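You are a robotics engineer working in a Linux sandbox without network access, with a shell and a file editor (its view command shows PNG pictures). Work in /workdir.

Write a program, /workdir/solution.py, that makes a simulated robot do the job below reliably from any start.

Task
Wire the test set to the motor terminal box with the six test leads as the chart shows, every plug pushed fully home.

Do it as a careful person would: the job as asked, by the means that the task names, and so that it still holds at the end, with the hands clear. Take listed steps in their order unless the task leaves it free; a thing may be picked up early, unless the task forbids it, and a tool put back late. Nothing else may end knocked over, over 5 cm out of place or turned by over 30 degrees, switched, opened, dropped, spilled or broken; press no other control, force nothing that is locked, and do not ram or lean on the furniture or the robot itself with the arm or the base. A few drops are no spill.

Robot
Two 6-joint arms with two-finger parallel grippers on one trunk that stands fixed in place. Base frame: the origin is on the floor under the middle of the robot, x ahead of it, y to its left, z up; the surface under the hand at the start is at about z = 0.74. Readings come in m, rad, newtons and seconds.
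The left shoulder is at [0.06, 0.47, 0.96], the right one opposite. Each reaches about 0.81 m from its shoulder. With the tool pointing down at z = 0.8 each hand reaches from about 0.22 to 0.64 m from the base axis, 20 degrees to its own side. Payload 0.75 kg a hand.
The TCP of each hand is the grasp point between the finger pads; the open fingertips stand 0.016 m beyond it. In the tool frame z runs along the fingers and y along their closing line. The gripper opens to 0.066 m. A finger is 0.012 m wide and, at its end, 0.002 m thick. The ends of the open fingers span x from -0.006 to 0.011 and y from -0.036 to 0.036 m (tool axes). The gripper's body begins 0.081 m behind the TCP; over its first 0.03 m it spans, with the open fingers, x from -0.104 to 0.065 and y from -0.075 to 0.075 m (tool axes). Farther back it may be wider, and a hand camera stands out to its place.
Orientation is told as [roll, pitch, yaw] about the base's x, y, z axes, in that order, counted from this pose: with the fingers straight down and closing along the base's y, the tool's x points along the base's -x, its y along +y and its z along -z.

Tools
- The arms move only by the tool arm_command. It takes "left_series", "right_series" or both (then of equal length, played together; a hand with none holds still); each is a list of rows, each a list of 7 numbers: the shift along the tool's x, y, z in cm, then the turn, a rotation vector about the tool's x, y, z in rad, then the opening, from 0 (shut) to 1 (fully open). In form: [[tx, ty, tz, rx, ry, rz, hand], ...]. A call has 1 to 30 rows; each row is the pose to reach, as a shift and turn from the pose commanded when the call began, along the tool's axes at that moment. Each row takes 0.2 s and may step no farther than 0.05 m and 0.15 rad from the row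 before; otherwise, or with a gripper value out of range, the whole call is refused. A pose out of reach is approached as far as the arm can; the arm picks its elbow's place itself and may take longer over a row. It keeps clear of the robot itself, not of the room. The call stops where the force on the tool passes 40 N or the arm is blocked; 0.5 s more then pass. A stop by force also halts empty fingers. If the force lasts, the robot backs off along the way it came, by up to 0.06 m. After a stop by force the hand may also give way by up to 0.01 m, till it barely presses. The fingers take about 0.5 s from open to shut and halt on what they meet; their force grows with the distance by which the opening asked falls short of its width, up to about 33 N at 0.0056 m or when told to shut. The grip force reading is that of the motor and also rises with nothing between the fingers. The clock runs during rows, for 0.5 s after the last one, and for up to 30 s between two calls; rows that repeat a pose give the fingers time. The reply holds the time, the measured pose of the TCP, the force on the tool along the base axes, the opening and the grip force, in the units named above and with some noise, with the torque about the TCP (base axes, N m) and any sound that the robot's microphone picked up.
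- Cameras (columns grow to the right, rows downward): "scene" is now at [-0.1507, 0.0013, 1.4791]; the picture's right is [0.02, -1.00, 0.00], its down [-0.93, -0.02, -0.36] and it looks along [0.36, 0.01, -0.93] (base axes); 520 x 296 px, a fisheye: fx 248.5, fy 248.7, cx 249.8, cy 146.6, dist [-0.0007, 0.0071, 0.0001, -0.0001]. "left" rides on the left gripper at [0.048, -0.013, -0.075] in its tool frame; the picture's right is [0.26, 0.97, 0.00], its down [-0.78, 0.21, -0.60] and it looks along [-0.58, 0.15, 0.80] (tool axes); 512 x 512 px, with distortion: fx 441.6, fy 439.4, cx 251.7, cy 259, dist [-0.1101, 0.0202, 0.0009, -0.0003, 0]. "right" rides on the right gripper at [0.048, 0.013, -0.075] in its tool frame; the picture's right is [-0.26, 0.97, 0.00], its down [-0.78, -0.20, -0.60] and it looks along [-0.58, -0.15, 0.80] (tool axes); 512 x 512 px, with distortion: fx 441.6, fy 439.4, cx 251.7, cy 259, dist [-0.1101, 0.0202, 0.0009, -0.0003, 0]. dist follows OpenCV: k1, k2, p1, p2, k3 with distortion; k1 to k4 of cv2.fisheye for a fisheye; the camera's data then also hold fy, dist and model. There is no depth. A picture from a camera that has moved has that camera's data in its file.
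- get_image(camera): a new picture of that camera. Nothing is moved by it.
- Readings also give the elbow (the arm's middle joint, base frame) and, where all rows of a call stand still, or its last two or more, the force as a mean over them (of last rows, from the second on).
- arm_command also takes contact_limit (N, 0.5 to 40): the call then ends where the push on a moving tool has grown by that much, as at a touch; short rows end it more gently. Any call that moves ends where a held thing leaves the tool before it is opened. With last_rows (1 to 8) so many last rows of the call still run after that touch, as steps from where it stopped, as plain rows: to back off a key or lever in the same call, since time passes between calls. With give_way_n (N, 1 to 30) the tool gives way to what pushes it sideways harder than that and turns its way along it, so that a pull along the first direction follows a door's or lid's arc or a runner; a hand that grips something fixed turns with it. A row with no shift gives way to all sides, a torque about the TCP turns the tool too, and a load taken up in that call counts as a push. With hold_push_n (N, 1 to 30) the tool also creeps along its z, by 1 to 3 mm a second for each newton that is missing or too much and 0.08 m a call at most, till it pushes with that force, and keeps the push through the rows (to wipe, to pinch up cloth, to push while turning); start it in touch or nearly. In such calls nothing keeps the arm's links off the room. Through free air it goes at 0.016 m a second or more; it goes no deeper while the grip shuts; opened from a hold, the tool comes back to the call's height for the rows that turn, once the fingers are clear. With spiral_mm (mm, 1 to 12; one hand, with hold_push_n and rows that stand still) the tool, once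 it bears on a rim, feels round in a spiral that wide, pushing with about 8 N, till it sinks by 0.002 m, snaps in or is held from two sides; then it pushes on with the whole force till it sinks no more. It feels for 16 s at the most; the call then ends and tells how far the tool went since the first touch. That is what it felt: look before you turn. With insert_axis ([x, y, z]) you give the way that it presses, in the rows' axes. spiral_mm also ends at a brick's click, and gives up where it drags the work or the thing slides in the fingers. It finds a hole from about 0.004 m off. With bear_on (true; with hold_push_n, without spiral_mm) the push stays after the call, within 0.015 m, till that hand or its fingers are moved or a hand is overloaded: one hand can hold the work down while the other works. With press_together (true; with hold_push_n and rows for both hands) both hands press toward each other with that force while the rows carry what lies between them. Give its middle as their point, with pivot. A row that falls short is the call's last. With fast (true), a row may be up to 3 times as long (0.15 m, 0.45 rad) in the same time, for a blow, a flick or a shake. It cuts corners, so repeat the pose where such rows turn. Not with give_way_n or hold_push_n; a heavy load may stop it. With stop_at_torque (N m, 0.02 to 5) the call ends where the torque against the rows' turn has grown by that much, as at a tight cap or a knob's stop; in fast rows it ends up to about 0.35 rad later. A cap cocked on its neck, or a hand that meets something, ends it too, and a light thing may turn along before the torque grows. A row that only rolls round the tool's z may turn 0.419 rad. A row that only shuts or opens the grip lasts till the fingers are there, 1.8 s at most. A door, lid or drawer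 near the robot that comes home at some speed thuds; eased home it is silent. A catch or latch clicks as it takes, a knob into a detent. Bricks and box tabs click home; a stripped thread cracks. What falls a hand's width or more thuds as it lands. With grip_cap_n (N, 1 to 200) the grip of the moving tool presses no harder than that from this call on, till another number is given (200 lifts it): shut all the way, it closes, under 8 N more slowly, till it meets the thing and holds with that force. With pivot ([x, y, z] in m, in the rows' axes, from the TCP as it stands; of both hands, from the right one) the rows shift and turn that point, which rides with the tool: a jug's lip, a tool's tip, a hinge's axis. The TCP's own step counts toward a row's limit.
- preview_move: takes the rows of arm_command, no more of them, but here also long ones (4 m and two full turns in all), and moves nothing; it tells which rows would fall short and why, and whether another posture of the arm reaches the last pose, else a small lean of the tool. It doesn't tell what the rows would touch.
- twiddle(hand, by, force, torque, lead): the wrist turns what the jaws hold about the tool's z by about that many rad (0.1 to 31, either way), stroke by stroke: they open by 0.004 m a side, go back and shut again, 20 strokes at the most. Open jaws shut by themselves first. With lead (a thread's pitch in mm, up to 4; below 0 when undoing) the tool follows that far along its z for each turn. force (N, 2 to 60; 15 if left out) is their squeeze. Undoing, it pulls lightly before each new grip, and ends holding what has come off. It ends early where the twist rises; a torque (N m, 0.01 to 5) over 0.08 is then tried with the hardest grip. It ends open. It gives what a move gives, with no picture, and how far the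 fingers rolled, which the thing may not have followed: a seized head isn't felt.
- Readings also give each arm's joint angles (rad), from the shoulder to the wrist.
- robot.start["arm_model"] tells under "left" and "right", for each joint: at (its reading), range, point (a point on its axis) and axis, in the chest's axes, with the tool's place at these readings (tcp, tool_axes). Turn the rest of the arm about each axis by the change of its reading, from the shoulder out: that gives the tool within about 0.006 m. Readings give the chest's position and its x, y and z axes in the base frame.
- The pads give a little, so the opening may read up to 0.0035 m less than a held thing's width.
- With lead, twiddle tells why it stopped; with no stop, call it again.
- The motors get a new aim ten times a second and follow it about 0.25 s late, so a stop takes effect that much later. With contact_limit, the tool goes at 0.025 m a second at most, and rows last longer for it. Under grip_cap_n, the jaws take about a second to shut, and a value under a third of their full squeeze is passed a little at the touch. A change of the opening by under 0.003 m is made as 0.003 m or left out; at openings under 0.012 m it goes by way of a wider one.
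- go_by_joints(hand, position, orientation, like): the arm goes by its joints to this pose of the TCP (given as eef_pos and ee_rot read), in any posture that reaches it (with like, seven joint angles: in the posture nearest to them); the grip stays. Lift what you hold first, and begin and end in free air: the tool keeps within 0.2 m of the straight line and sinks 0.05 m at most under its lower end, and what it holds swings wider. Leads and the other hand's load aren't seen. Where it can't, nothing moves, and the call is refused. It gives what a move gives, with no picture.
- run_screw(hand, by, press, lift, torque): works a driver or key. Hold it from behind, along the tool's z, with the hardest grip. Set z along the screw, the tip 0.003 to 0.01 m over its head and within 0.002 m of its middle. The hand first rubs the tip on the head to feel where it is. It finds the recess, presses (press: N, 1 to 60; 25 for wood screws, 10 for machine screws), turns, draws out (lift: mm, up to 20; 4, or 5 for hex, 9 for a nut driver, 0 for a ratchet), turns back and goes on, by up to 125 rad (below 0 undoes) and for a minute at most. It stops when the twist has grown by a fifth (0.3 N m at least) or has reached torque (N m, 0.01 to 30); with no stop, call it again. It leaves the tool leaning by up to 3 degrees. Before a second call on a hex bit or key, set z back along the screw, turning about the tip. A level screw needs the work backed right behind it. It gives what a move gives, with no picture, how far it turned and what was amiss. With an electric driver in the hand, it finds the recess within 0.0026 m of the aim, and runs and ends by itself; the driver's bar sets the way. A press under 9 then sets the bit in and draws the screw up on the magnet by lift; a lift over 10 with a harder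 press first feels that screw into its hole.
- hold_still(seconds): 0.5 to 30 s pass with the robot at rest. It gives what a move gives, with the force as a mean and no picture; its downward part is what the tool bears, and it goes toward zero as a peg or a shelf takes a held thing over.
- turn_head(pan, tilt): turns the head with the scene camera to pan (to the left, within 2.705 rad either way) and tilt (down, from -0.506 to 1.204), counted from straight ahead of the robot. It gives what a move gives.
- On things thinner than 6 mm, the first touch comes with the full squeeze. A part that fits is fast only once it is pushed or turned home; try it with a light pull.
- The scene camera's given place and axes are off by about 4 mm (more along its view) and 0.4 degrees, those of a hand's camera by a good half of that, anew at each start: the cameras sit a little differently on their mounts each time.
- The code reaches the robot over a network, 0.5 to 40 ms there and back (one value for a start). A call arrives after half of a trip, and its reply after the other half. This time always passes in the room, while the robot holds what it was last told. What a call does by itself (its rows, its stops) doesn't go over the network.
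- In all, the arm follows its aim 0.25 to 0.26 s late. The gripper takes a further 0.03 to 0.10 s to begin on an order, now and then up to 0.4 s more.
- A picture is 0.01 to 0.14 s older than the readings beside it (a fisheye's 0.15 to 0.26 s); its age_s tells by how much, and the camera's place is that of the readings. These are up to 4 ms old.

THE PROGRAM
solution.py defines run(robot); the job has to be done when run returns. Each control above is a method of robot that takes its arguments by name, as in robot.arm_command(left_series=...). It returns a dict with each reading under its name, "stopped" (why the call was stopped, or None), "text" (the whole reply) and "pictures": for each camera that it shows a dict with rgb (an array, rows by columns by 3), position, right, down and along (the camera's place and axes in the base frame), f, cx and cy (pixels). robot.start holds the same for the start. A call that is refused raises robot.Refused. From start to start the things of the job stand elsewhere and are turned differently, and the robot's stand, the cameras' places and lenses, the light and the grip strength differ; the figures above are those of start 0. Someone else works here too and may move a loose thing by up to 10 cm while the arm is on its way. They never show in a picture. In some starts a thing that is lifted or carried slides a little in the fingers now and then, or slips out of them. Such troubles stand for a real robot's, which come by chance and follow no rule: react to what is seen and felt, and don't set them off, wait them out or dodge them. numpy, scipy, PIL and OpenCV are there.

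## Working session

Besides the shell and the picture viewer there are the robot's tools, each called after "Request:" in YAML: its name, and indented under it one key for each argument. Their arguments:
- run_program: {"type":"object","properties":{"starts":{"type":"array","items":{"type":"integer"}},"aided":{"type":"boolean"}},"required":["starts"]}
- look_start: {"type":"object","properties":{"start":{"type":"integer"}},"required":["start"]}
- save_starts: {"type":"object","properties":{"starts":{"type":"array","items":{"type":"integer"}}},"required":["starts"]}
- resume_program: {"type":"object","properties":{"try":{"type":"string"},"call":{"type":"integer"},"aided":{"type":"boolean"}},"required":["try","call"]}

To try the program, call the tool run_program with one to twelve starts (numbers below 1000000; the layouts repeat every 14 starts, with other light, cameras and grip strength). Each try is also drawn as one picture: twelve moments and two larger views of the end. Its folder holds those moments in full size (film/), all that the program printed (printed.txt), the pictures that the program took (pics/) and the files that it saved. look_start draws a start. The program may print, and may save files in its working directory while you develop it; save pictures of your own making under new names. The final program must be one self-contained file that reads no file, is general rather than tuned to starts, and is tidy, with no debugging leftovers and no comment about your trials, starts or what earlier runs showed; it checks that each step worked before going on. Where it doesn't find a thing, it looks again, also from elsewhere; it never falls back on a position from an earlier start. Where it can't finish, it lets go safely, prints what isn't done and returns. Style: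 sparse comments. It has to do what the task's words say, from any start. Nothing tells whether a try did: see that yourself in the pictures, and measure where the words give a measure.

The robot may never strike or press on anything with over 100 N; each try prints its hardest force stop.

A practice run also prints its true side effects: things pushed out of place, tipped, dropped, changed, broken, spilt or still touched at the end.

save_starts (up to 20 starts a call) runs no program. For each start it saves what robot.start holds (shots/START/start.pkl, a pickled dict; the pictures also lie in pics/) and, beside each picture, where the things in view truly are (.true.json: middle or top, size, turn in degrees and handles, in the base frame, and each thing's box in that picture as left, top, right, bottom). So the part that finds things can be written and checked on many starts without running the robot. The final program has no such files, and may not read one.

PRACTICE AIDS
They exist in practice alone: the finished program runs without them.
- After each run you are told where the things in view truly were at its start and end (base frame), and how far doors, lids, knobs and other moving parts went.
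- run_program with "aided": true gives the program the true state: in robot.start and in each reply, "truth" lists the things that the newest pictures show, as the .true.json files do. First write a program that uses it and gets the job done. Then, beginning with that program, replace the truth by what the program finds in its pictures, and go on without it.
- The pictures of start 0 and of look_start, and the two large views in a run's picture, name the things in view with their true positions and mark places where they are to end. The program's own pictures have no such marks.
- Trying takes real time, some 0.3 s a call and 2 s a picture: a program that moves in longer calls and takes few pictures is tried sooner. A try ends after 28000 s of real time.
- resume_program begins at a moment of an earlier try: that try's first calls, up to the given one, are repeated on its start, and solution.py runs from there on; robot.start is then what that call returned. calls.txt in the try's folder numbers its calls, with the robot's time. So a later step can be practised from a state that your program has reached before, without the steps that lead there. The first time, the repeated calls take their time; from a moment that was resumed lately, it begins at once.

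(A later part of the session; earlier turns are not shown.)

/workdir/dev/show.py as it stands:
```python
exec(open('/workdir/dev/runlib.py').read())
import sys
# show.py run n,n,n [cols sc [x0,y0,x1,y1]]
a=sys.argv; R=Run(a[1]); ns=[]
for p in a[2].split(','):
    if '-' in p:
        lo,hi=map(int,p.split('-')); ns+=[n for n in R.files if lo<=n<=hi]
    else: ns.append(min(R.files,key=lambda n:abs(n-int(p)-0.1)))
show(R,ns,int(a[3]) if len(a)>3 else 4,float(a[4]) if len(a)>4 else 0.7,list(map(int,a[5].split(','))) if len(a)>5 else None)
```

View /workdir/dev/v.png

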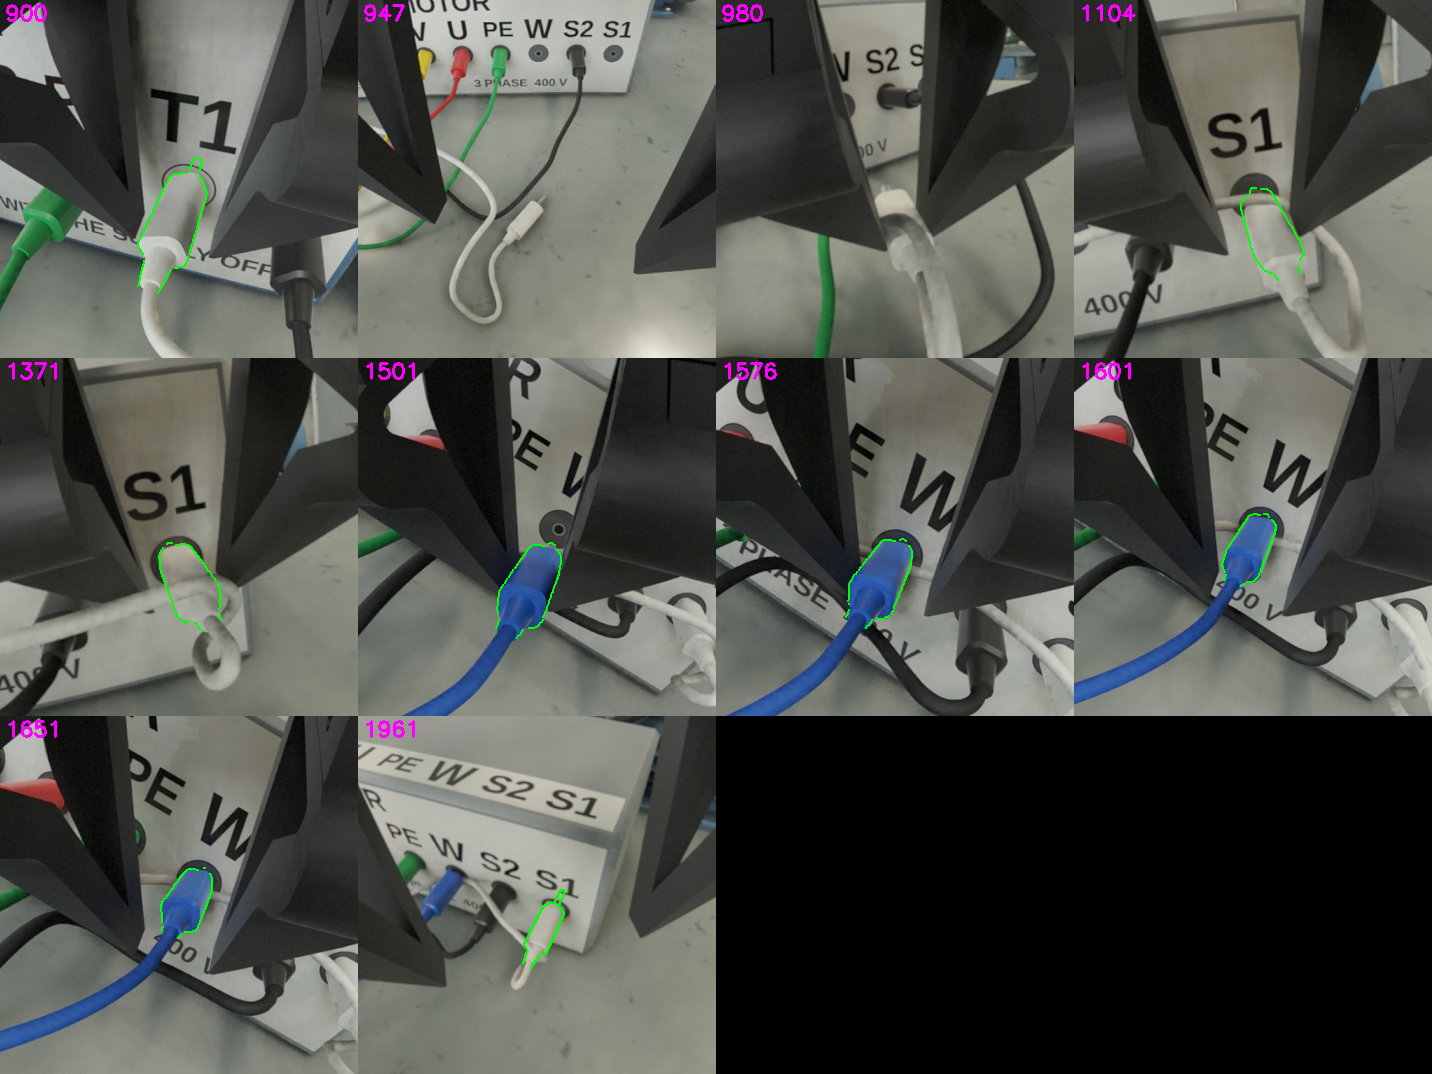

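```bash
cd /workdir; sed -n 2198,2330p runs/033_start298/log.txt | cut -c1-220
```

```text
[947] == direct white right [ 0.3817 -0.0415] -37 (1, 5)
[948]   mv left [278.  319.7 981.4] q [0.76, -0.44, 2.3, -0.23, 1.06, 0.85] lag [2.5 1.4 5.1] F [ 3.2 -3.4  1. ] op 0.0659  stops so far: 2, the hardest at 40 N
[948] stride False 2
[949]   mv left [ 250.2  400.4 1052.1] q [0.49, -0.74, 2.24, -0.12, 1.35, 0.48] lag [ 1.9 -1.   8.7] F [-0.9 -1.2 -3.8] op 0.0659  stops so far: 2, the hardest at 40 N
[949] stride False 2
[950]   mv right [361.  -24.8 792.6] q [1.16, 0.93, 1.07, -0.52, 1.31, 1.93] lag [3.6 1.9 8.3] F [0.4 0.9 2.4] op 0.0238  stops so far: 2, the hardest at 40 N
[950] stride False 2
[951] track 0 211 0.9052 0.1092 [-2.3 -0.3 -0.7  0.8 17.9 -4.4]
[951] cand white [ 0.3777 -0.0395  0.7464] -27.86 0.6737
[951] refit [0.6 1.  0.6] [1. 1. 1.] 0.668
[951] hover [380.3 -39.  748.9] -34.94 0.002835
[952]   mv right [366.2 -31.  770.6] q [1.15, 0.93, 1.16, -0.55, 1.22, 1.93] lag [ 7.4  5.4 21.3] F [ 4.1 11.  -4.1] op 0.0238  stops so far: 2, the hardest at 40 N
[952] stride False 6
[953] track 0 279 0.9323 0.08135 [ 0.7  0.   0.  -2.9 -0.2 -0.4]
[953] refit [0.5408 0.8571 0.5833] [1. 1. 1.] 0.5984
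[953] hover [380.3 -39.  748.9] -34.94 0
[954]   mv right [369.1 -31.3 776.5] q [1.14, 0.93, 1.15, -0.55, 1.23, 1.91] lag [ 7.3  7.9 21.4] F [-0.9 -1.5 -2. ] op 0.0238  stops so far: 2, the hardest at 40 N
[954] stride False 1
[955] track 0 392 0.7377 0.06921 [-0.2 -0.3 -0.5 -2.5  1.9  0.1]
[955] refit [0.859 0.    0.   ] [0.8966 0.     0.    ] 0.8033
[955] hover [372.9 -37.8 755.8] -34.45 0.007509
[956]   mv right [361.6 -30.2 779.1] q [1.16, 0.91, 1.17, -0.55, 1.22, 1.92] lag [ 2.   8.1 22.2] F [ 4.7 10.1 -4.2] op 0.0238  stops so far: 2, the hardest at 40 N
[956] stride False 4
[957] track 0 363 0.7535 0.0685 [ 0.2  0.3  0.5  3.  -1.6 -1. ]
[957] refit [0.9091 0.6667 0.8182] [1. 1. 1.] 0.848
[957] hover [381.7 -46.2 748.2] -22.9 0.01221
[958]   mv right [360.  -36.9 793.3] q [1.16, 0.8, 1.35, -0.6, 1.08, 1.8] lag [ 2.6  6.8 20.3] F [ 3.9  9.3 -4. ] op 0.0238  stops so far: 2, the hardest at 40 N
[958] stride False 1
[959] track 0 584 0.9394 0.1939 [ 2.1  1.   0.1 -2.2 -5.8  5.5]
[959] cand white [ 0.3817 -0.0482  0.7464] -15.44 0.6748
[959] refit [0.8265 0.375  0.6667] [1. 1. 1.] 0.7179
[959] hover [380.6 -47.5 747.6] -21.96 0.001733
[960]   mv right [368.3 -43.3 774.5] q [1.14, 0.83, 1.35, -0.62, 1.03, 1.8] lag [4.8 3.2 9.6] F [-1.  -1.6  2.3] op 0.0238  stops so far: 2, the hardest at 40 N
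[960] stride False 1
[961]   mv right [375.3 -42.6 761.9] q [1.13, 0.86, 1.34, -0.63, 1.0, 1.8] lag [7.5 2.5 7. ] F [-2.9 -1.7  4.8] op 0.0236  stops so far: 2, the hardest at 40 N
[961] stride False 6
[961] landed [-1.1  3.3  2.9]
[962]   mv right [375.1 -42.7 762. ] q [1.13, 0.86, 1.34, -0.63, 1.0, 1.8] lag [ 4.8  7.3 16.1] F [-0.14  0.61  0.79] op 0.0236  stops so far: 2, the hardest at 40 N
[962] creep [0. 0. 0. 0. 0. 0.] [-0.7 -0.  -0.   0.8 -1.5  0.6]
[963]   mv right [376.6 -42.1 763.1] q [1.13, 0.86, 1.34, -0.63, 1.0, 1.8] lag [ 3.3  6.7 15. ] F [ 0.6  1.3 -0.3] op 0.0131  stops so far: 2, the hardest at 40 N
[964]   mv right [367.4 -39.2 767. ] q [1.14, 0.85, 1.35, -0.63, 1.02, 1.81] lag [-0.2  6.  17.3] F [ 5.5  9.1 -4. ] op 0.013  stops so far: 2, the hardest at 40 N
[964] stride True 3
[965]   mv right [352.3 -32.6 767.2] q [1.18, 0.85, 1.35, -0.63, 1.03, 1.84] lag [-0.8  5.8 15.3] F [ 3.8  3.4 -1.6] op 0.013  stops so far: 2, the hardest at 40 N
[965] stride True 4
[966]   mv right [343.6 -29.3 781.3] q [1.2, 0.82, 1.35, -0.61, 1.06, 1.84] lag [ 0.5  6.3 19.4] F [ 3.7  4.7 -3.8] op 0.013  stops so far: 2, the hardest at 40 N
[966] stride True 3
[967]   mv right [336.7 -26.1 797.6] q [1.21, 0.79, 1.35, -0.6, 1.1, 1.83] lag [-0.9  7.7 20.5] F [ 2.2  3.2 -3.4] op 0.013  stops so far: 2, the hardest at 40 N
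[967] stride True 4
[968]   mv right [332.8 -22.7 807.7] q [1.22, 0.77, 1.34, -0.59, 1.11, 1.83] lag [-1.2  6.5 19.2] F [ 4.2  6.8 -3.6] op 0.0128  stops so far: 2, the hardest at 40 N
[968] stride True 7
[969] track 0 435 0.9839 0.05018 [-0.5 -0.3 -0.2  0.2  1.7 -0.3]
[969] held [  2.6  -0.3  -1.6   3.6  30.2 -20.4] [1.  1.  0.5] [0.7 1.  1. ] [0.64, 0.62, 0.63]
[969] fouled 0.01533
[970]   mv right [322.9 -18.3 829.6] q [1.24, 0.74, 1.33, -0.58, 1.16, 1.82] lag [-3.1  5.9 19.8] F [ 3.5  3.9 -4.4] op 0.013  stops so far: 2, the hardest at 40 N
[970] stride True 4
[971]   mv right [318.  -15.  851.6] q [1.25, 0.7, 1.31, -0.58, 1.2, 1.81] lag [-10.9   6.1  19.6] F [ 7.1  8.6 -5.8] op 0.013  stops so far: 2, the hardest at 40 N
[971] stride True 11
[972]   mv right [336.3 -30.4 854. ] q [1.21, 0.65, 1.41, -0.6, 1.11, 1.74] lag [-2.8 -1.8 14.8] F [10.  18.7 -6.1] op 0.0128  stops so far: 2, the hardest at 40 N
[972] stride True 9
[973]   mv right [353.4 -43.6 854.7] q [1.16, 0.6, 1.49, -0.62, 1.01, 1.67] lag [ 2.  -7.9 13.7] F [10.1 19.7 -5.6] op 0.0126  stops so far: 2, the hardest at 40 N
[973] stride True 12
[974]   mv right [370.7 -55.2 857.3] q [1.11, 0.56, 1.56, -0.64, 0.91, 1.58] lag [  6.5 -15.7  10.7] F [11.1 25.2 -6.1] op 0.0128  stops so far: 2, the hardest at 40 N
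[974] stride True 20
[975]   mv right [386.3 -64.7 859.3] q [1.07, 0.53, 1.61, -0.66, 0.82, 1.5] lag [ 12.8 -25.6   8.5] F [12.6 28.3 -6. ] op 0.0128  stops so far: 2, the hardest at 40 N
[975] stride True 30
[976]   mv right [406.4 -24.4 848.7] q [1.07, 0.69, 1.36, -0.61, 0.92, 1.43] lag [ 0.1  8.  13.1] F [-3.7 -8.5  1.5] op 0.0122  stops so far: 2, the hardest at 40 N
[976] stride False 4
[976] !! setback the right hand met something
[977]   mv right [406.3 -21.9 822.8] q [1.09, 0.79, 1.26, -0.61, 1.0, 1.53] lag [ 2.1  8.7 12.4] F [-4.7 -9.2  2.4] op 0.0122  stops so far: 2, the hardest at 40 N
[977] stride True 4
[978]   mv right [407.4 -16.1 798.3] q [1.1, 0.9, 1.12, -0.6, 1.11, 1.62] lag [ 2.6  8.4 11.3] F [-4.2 -9.6  2. ] op 0.0122  stops so far: 2, the hardest at 40 N
[978] stride True 4
[979]   mv right [408.3 -12.4 785.7] q [1.1, 0.97, 1.03, -0.6, 1.17, 1.66] lag [ 2.4  7.4 11.1] F [-3.5 -8.2  2.5] op 0.0122  stops so far: 2, the hardest at 40 N
[979] stride True 3
[980] track 0 338 0.8429 0.08205 [-0.7 -0.1 -0.4 -2.9  4.4  1.4]
[981]   mv right [410.7 -11.3 761.1] q [1.1, 1.03, 1.01, -0.61, 1.14, 1.68] lag [3.4 4.8 7.6] F [-5.  -8.   7.7] op 0.0124  stops so far: 2, the hardest at 40 N
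[981] stride False 3
[982]   mv right [410.1  -9.  759. ] q [1.1, 1.03, 1.02, -0.61, 1.12, 1.68] lag [4.  2.5 9.7] F [-1.8 -3.   4.2] op 0.0245  stops so far: 2, the hardest at 40 N
[983]   mv right [403.   -7.5 765.5] q [1.12, 1.02, 1.02, -0.61, 1.15, 1.68] lag [ 2.8  8.4 25.7] F [ 4.9 10.1 -4.2] op 0.0245  stops so far: 2, the hardest at 40 N
[983] stride False 4
[984]   mv right [380.1  -1.5 798.6] q [1.16, 0.95, 1.04, -0.59, 1.23, 1.68] lag [ 3.1  8.2 23. ] F [ 2.3  3.6 -2.9] op 0.0504  stops so far: 2, the hardest at 40 N
[984] stride False 7
[985]   mv right [362.6   3.3 818.1] q [1.19, 0.92, 1.03, -0.58, 1.28, 1.68] lag [ 4.1 10.  30.6] F [ 0.9  1.4 -5. ] op 0.0504  stops so far: 2, the hardest at 40 N
[985] stride True 7
[986]   mv right [348.2   8.7 845.2] q [1.22, 0.88, 1.01, -0.57, 1.35, 1.67] lag [ 3.1  9.7 28.9] F [ 0.1  1.  -4.2] op 0.0504  stops so far: 2, the hardest at 40 N
[986] stride True 6
[987]   mv right [334.5  15.8 871.1] q [1.25, 0.85, 0.97, -0.56, 1.42, 1.66] lag [ 1.6  7.7 28.5] F [ 0.4  0.3 -4.8] op 0.0504  stops so far: 2, the hardest at 40 N
[987] stride True 5
[988]   mv right [334.4  17.2 870.7] q [1.25, 0.85, 0.97, -0.56, 1.41, 1.65] lag [ 3.5  3.3 20.8] F [ 3.3 10.2 -0.9] op 0.0504  stops so far: 2, the hardest at 40 N
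[988] stride True 5
[989]   mv right [362.6 -13.4 884.4] q [0.99, 0.78, 0.96, 0.01, 1.42, 0.66] lag [ 3.4  4.  23.7] F [ 7.4 11.8 -0.8] op 0.0661  stops so far: 2, the hardest at 40 N
[989] stride False 4
[990] track 0 488 0.918 0.09154 [ 0.3 -0.8  0.2  1.9 -0.7  1.4]
[990] cand white [ 0.4156 -0.0164  0.7464] -21.79 0.6777
[990] plugs white []
[991]   mv right [304.9  32.6 932.1] q [1.17, 0.77, 0.82, -0.15, 1.53, 1.29] lag [ 3.1  4.7 12.6] F [ -5.  -12.7  -2. ] op 0.0661  stops so far: 2, the hardest at 40 N
[991] stride False 5
[992] track 0 572 0.9318 0.06014 [ 0.5 -0.4 -0.3  0.8  2.   1.8]
[992] plugs white []
[993]   mv right [354.5 -41.1 912.2] q [0.97, 0.64, 1.12, 0.02, 1.41, 0.19] lag [ 3.3  2.6 21.8] F [ 6.2  9.6 -0.6] op 0.0661  stops so far: 2, the hardest at 40 N
[993] stride False 2
[994] track 0 453 0.8872 0.06587 [ 0.4949 -0.2176  0.2438  0.2943 -0.247  -0.9795]
[994] cand white [ 0.4156 -0.0144  0.7464] -21.65 0.6753
[994] plugs white [([416.0, -14.0], -22, 0.68)]
[994] == direct white right [ 0.4156 -0.0144] -22 (1, 5)
[995]   mv right [403.5  -6.6 794.8] q [1.04, 0.96, 0.94, -0.32, 1.22, 1.46] lag [4.4 2.5 9.2] F [-0.3 -0.1  2.2] op 0.0239  stops so far: 2, the hardest at 40 N
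[995] stride False 1
[996] track 0 510 0.8706 0.08238 [-0.5 -0.4 -0.2 -3.   3.7  1.4]
[996] refit [0.8103 0.52   0.8621] [1. 1. 1.] 0.7428
[996] hover [414.3 -14.  754.1] -15.33 0.001358
[997]   mv right [408.4  -8.8 781.5] q [1.03, 0.96, 1.01, -0.33, 1.13, 1.37] lag [ 6.3  6.3 24.9] F [ 6.5 11.8 -3.8] op 0.0239  stops so far: 2, the hardest at 40 N
[997] stride False 1
[998] track 0 398 0.7355 0.05046 [ 0.2  0.1  0.3 -0.5  0.2  1.1]
[998] refit [0.8 0.9 1. ] [1. 1. 1.] 0.8396
[998] hover [413.3 -14.2 752.2] -16.94 0.001027
[999]   mv right [412.5  -9.3 762.7] q [1.02, 1.0, 0.99, -0.34, 1.1, 1.4] lag [ 6.5  5.3 10.8] F [ -7.3 -10.9   4.3] op 0.0241  stops so far: 2, the hardest at 40 N
[999] stride False 1
[999] landed [ 0.1762  0.8954 -0.8894]
[1000]   mv right [412.5  -9.2 762.1] q [1.02, 1.0, 0.99, -0.34, 1.1, 1.4] lag [3.1 2.2 3.6] F [-5.1 -6.7  9.2] op 0.0243  stops so far: 2, the hardest at 40 N
[1000] stride False 4
[1000] landed [ 0.2  1.  -1.5]
[1001]   mv right [412.2  -9.  762.4] q [1.02, 1.0, 0.99, -0.34, 1.1, 1.4] lag [ 5.1  7.1 17.9] F [1.1 3.6 2.7] op 0.0243  stops so far: 2, the hardest at 40 N
[1001] creep [0. 0. 0. 0. 0. 0.] [-1.3 -0.6  1.7  2.4 -2.6 -0.1]
[1002]   mv right [413.1  -9.8 762.8] q [1.02, 1.0, 0.99, -0.34, 1.1, 1.4] lag [ 4.3  7.9 17.5] F [0.2 1.4 1.4] op 0.0137  stops so far: 2, the hardest at 40 N
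[1003]   mv right [411.7 -16.4 767.8] q [1.02, 0.97, 1.03, -0.35, 1.1, 1.42] lag [-5.5 18.3 27.9] F [ 8.8 10.3 -5.3] op 0.0137  stops so far: 2, the hardest at 40 N
[1003] stride True 14
[1004]   mv right [394.9  -9.9 767.7] q [1.05, 0.96, 1.06, -0.35, 1.09, 1.46] lag [-4.9 16.8 27.7] F [ 8.9  9.7 -5.7] op 0.0137  stops so far: 2, the hardest at 40 N
[1004] stride True 12
[1005]   mv right [378.2  -1.8 785.9] q [1.08, 0.92, 1.06, -0.34, 1.14, 1.46] lag [ 4.7  8.7 26. ] F [ 3.9  7.2 -3.8] op 0.0137  stops so far: 2, the hardest at 40 N
[1005] stride True 4
[1006]   mv right [374.1  -1.  805.5] q [1.09, 0.89, 1.06, -0.33, 1.18, 1.45] lag [ 2.8 10.9 28.9] F [ 0.7  0.7 -4.3] op 0.0137  stops so far: 2, the hardest at 40 N
[1006] stride True 4
[1007] track 0 463 0.8035 0.09511 [-0.1 -0.6 -0.8  1.8  3.2 -3.4]
```

```bash
cd /workdir; cat src/d_arm.py
```

```text
# ---------------------------------------------------------------- arms

class Arm:
    """One arm. Poses given to it are true ones: it allows for its joints' offsets, droop and friction."""

    JOINTS = [0, 1, 3, 4, 5, 6]
    FRICTION = np.array([0.0065, 0.013, 0.008, 0.002, 0.002, 0.003])
    STIFFNESS = np.array([90.0, 200.0, 240.0, 70.0, 110.0, 50.0])

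    def __init__(self, robot, name):
        self.robot, self.name, self.side = robot, name, SIDE[name]
        start = robot.start
        model, chest = start["arm_model"][name], pose(start["chest position"], np.array(start["chest axes"]).T)
        self.zero = np.array(model["at"])[self.JOINTS]
        self.limits = np.array(model["range"])[self.JOINTS]
        self.points = apply(chest, model["point"])[self.JOINTS]
        self.axes = np.array(model["axis"])[self.JOINTS] @ chest[:3, :3].T
        self.axes /= np.linalg.norm(self.axes, axis=1, keepdims=True)
        self.home = chest @ pose(model["tcp"], Rotation.from_matrix(np.array(model["tool_axes"]).T).as_matrix())
        self.offset = np.zeros(6)
        self.offsets = []
        self.trim = np.zeros((2, 6))
        self.snapped = False
        self.read(start)
        self.told_mount = self.mount = inv(self.reading) @ View(start["pictures"][name]).told
        self.grip = min(1.0, self.opening / JAW)
        self.resync()

    def forward(self, q):
        """Tool pose, Jacobian and joint positions."""
        T, axes, points = np.eye(4), [], []
        for axis, point, angle in zip(self.axes, self.points, q - self.zero):
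            axes.append(T[:3, :3] @ axis)
            points.append(T[:3, :3] @ point + T[:3, 3])
            R = turn(axis * angle)
            T = T @ pose(point - R @ point, R)
        T, axes, points = T @ self.home, np.array(axes), np.array(points)
        return T, np.vstack([np.cross(axes, T[:3, 3] - points).T, axes.T]), points

    def inverse(self, T, q):
        q = np.array(q, float)
        for _ in range(40):
            now, J, _ = self.forward(q)
            miss = gap(now, T)
            if np.abs(miss).max() < 2e-6:
                break
            step = np.linalg.solve(J.T @ J + 1e-6 * np.eye(6), J.T @ miss)
            q += step / max(1, np.abs(step).max() / 0.3)
        return q, np.abs(miss).max() < 1e-3

    def posture(self, T, elbow=0.6):
        """Joint angles for a tool pose, if it is within easy reach and clear of the wrist's dead point."""
        wrist = apply(T @ inv(self.home), self.points[4]) - self.points[1]
        longest = np.linalg.norm(np.diff(self.points[[1, 2, 4]], axis=0), axis=1).sum()
        if np.linalg.norm(wrist) > longest:
            return None
        swing = -self.side * np.arctan2(wrist[1], wrist[0])
        heading = self.side * np.arctan2(-T[0, 1], T[1, 1])
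        for roll in (0, 2 * np.pi):
            twist = wrap(swing + heading)
            q, solved = self.inverse(T, (swing, 0.3, 1.6, 0, 1.0, twist - roll * np.sign(twist)))
            inside = (q > self.limits[:, 0] + 0.08).all() and (q < self.limits[:, 1] - 0.08).all()
            if solved and inside and q[2] > elbow and abs(q[3]) < 1.6 and q[4] > 0.22:
                return q
        return None

    def drawn_in(self, tool):
        """This pose, moved towards the shoulder as far as it takes to be within easy reach."""
        way = (self.points[1] - tool[:3, 3]) * (1, 1, 0)
        poses = (shifted(tool, way / np.linalg.norm(way) * distance) for distance in np.arange(0, 0.11, 0.02))
        return next((T for T in poses if self.posture(T, 0.5) is not None), tool)

    def droop(self, q):
        """How far the aim must lead each joint to bear the arm's weight."""
        T, _, points = self.forward(q)
        out = np.cross(self.axes[0] * np.sign(self.axes[0, 2]), turn(self.axes[0] * (q[0] - self.zero[0])) @ self.axes[1]) * -1
        elbow, wrist, tool = ((p - points[1]) @ out for p in (points[2], points[4], T[:3, 3]))
        return np.array([0, -0.012 * elbow - 0.028 * wrist - 0.008 * tool, -0.022 * (wrist - elbow) - 0.006 * (tool - elbow), 0, 0, 0])

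    def read(self, reply):
        name = self.name
        self.reading = pose(reply[name + "_eef_pos"], Rotation.from_euler("xyz", reply[name + "_ee_rot"]).as_matrix() @ DOWN)
        joints = np.array(reply[name + "_joint angles"])[self.JOINTS]
        self.q, solved = self.inverse(self.reading, joints)
        if not solved or np.abs(self.q - joints).max() > 0.05:
            self.q = joints
        self.opening = reply[name + "_opening"]
        self.force = np.array(reply.get(name + "_mean force", reply[name + "_ft_force"]))

    def resync(self):
        self.aim = self.forward(self.q + self.droop(self.q))[0]

    @property
    def tool(self):
        return self.forward(self.q + self.offset)[0]

    def distance_from(self, tool):
        return np.linalg.norm(self.tool[:3, 3] - tool[:3, 3])

    def look(self):
        reply = self.robot.get_image(camera=self.name)
        self.listen(reply)
        view = View(reply["pictures"][self.name])
        self.reading = view.told @ inv(self.told_mount)
        q, solved = self.inverse(self.reading, self.q)
        if solved and np.abs(q - self.q).max() < 0.05:
            self.q = q
        view.pose = self.tool @ self.mount
        hide_fingers(view, self.mount, self.opening)
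        dbg_view(self, view)
        return view

    def correct(self, view, camera):
        """Take a camera pose that was measured in a picture as the true one."""
        view.pose = camera
        for _ in range(3):
            T, J, _ = self.forward(self.q + self.offset)
            J = J * np.r_[1, 1, 1, 0.1, 0.1, 0.1][:, None]
            miss = gap(T, camera @ inv(self.mount)) * np.r_[1, 1, 1, 0.1, 0.1, 0.1]
            self.offset += np.linalg.solve(J.T @ J + 1e-6 * np.eye(6), J.T @ miss - 1e-6 * self.offset)
        if not self.offsets or np.abs(self.q - self.offsets[-1][0]).max() > 0.25:
            self.offsets.append((self.q, self.offset.copy()))

    def expect(self, tool):
        """Take the joint offsets that were measured in postures like this pose's."""
        q = self.posture(tool, 0.35)
        if self.offsets and q is not None:
            postures, offsets = map(np.array, zip(*self.offsets))
            weights = np.exp(-(((postures - q) * (1, 1, 1, 0.5, 0.5, 0.3)) ** 2).sum(1) / 0.18) + 0.01
            self.offset = weights @ offsets / weights.sum()

    def send(self, aims, grip=None):
        """Play commanded poses as rows; tells whether the arm was stopped or fell short."""
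        self.grip = self.grip if grip is None else grip
        for first in range(0, len(aims), 30):
            batch = [inv(self.aim) @ T for T in aims[first:first + 30]]
            rows = [[*(100 * T[:3, 3]).tolist(), *turn_of(T).tolist(), float(self.grip)] for T in batch]
            try:
                reply = self.robot.arm_command(**{self.name + "_series": rows})
            except self.robot.Refused as refusal:
                raise Setback(f"a move was refused: {refusal}")
            self.aim = tidy(self.aim @ batch[-1])
            self.read(reply)
            self.listen(reply)
            dbg_move(self, reply)
            if reply["stopped"] or "out of reach" in reply["text"]:
                self.resync()
                return True
        return False

    def listen(self, reply):
        self.snapped |= any(line.startswith("heard") and "snap" in line for line in reply["text"].splitlines())

    def lead(self, q, way):
        """The aim's lead on each joint that just slides it the given way (-1, 0 or 1)."""
        edges = self.droop(q) + self.trim + np.outer((-1, 1), self.FRICTION)
        return edges.mean(0) + way * (edges[1] - edges[0]) / 2

    def route(self, goals, step=0.04):
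        """True joint angles along straight lines through these tool poses, or None."""
        path = [self.q + self.offset]
        for goal in goals:
            first, last = path[-1], self.posture(goal, 0.35)
            start = self.forward(first)[0]
            if last is None:
                last, solved = self.inverse(goal, first)
                if not solved or np.abs(last - first).max() > 0.8:
                    return None
            count = int(max(np.linalg.norm(goal[:3, 3] - start[:3, 3]) / step, np.abs(last - first).max() / 0.15)) + 1
            for share in np.arange(1, count + 1) / count:
                seed = first + share * (last - first)
                q, solved = self.inverse(pose(blend(start, goal, share)[:3, 3], self.forward(seed)[0][:3, :3]), seed)
                path.append(q if solved and np.abs(q - seed).max() < 0.8 else seed)
        return path

    def move(self, *goals, grip=None, step=0.04, rest=2, learn=True, wary=False):
        """A wary move goes in short strides and ends as soon as the hand falls behind, before the arm is much strained."""
        path = self.route(goals, min(step, 0.015) if wary else step)
        if path is None:
            raise Setback(f"the {self.name} hand cannot reach {goals[-1][:3, 3].round(2)}")
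        joints = np.array(path) - self.offset
        aims = [self.forward(q + self.lead(q, np.clip((q - before) / 0.002, -1, 1)))[0] for before, q in zip(joints, joints[1:])]
        ends = [*range(0, len(aims), 2 if wary else len(aims)), len(aims)]
        for first, last in zip(ends, ends[1:]):
            stopped = self.send(self.spaced(aims[first:last]) + aims[-1:] * rest * (last == len(aims)), grip)
            dbg("stride", wary, round(1e3 * self.distance_from(self.forward(path[last])[0])))
            if stopped or wary and self.distance_from(self.forward(path[last])[0]) > 0.028:
                raise Snag(f"the {self.name} hand met something")
        if learn:
            self.learn_friction(joints[-2], joints[-1])

    def creep(self, goal, push=(0, 0, 0), learn=True):
        """A short, exact step that also bears on something with the given force at the pads."""
        q, solved = self.inverse(goal, self.q + self.offset)
        if not solved:
            raise Setback(f"the {self.name} hand cannot reach {goal[:3, 3].round(2)}")
        before, q = self.q, q - self.offset
        strain = self.forward(q)[1].T @ np.r_[push, np.cross(goal[:3, :3] @ PAD, push)] / self.STIFFNESS
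        aim = self.forward(q + self.lead(q, np.clip((q - before) / 0.001, -1, 1)) + strain)[0]
        stopped = self.send(self.spaced([blend(self.aim, aim, 0.5), aim]) + [aim] * 2)
        dbg("creep", (q - before) * 1e3, (q - self.q) * 1e3)
        if learn and not stopped:
            self.learn_friction(before, q, 0.6)
        return stopped

    def spaced(self, aims):
        rows = [self.aim]
        for T in aims:
            d, first = gap(rows[-1], T), rows[-1]
            count = int(max(np.linalg.norm(d[:3]) / 0.048, np.linalg.norm(d[3:]) / 0.14)) + 1
            rows += [blend(first, T, (k + 1) / count) for k in range(count)]
        return rows[1:]

    def learn_friction(self, before, wanted, gain=0.5):
        slid = wanted - before
        for j in np.flatnonzero((np.abs(slid) > 0.001) & (np.abs(wanted - self.q).max() < 0.05)):
            change = gain * np.clip(wanted[j] - self.q[j], -0.01, 0.01)
            self.trim[:, j] += 0.3 * change
            self.trim[int(slid[j] > 0), j] += 0.7 * change
        self.trim = self.trim.clip(-0.04, 0.04)

    def set_grip(self, width, rest=2):
        self.send([self.aim] * rest, min(1.0, width / JAW))

    def aimed_at(self, target, distance, lean, yaw, through=(0, 0, 0.016)):
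        """The tool pose that shows the target at this distance, in line with a point of the tool."""
        eye = self.mount[:3, 3]
        ray = (through - eye) / np.linalg.norm(through - eye)
        R = tool_axes(lean, yaw)
        return pose(target - R @ (eye + distance * ray), R)
```

```bash
cd /workdir; python dev/show.py 033_start298 905,909,935,947,955,966,980,990,994,1003,1014,1025 4 0.7
```

```text
(no output)
```

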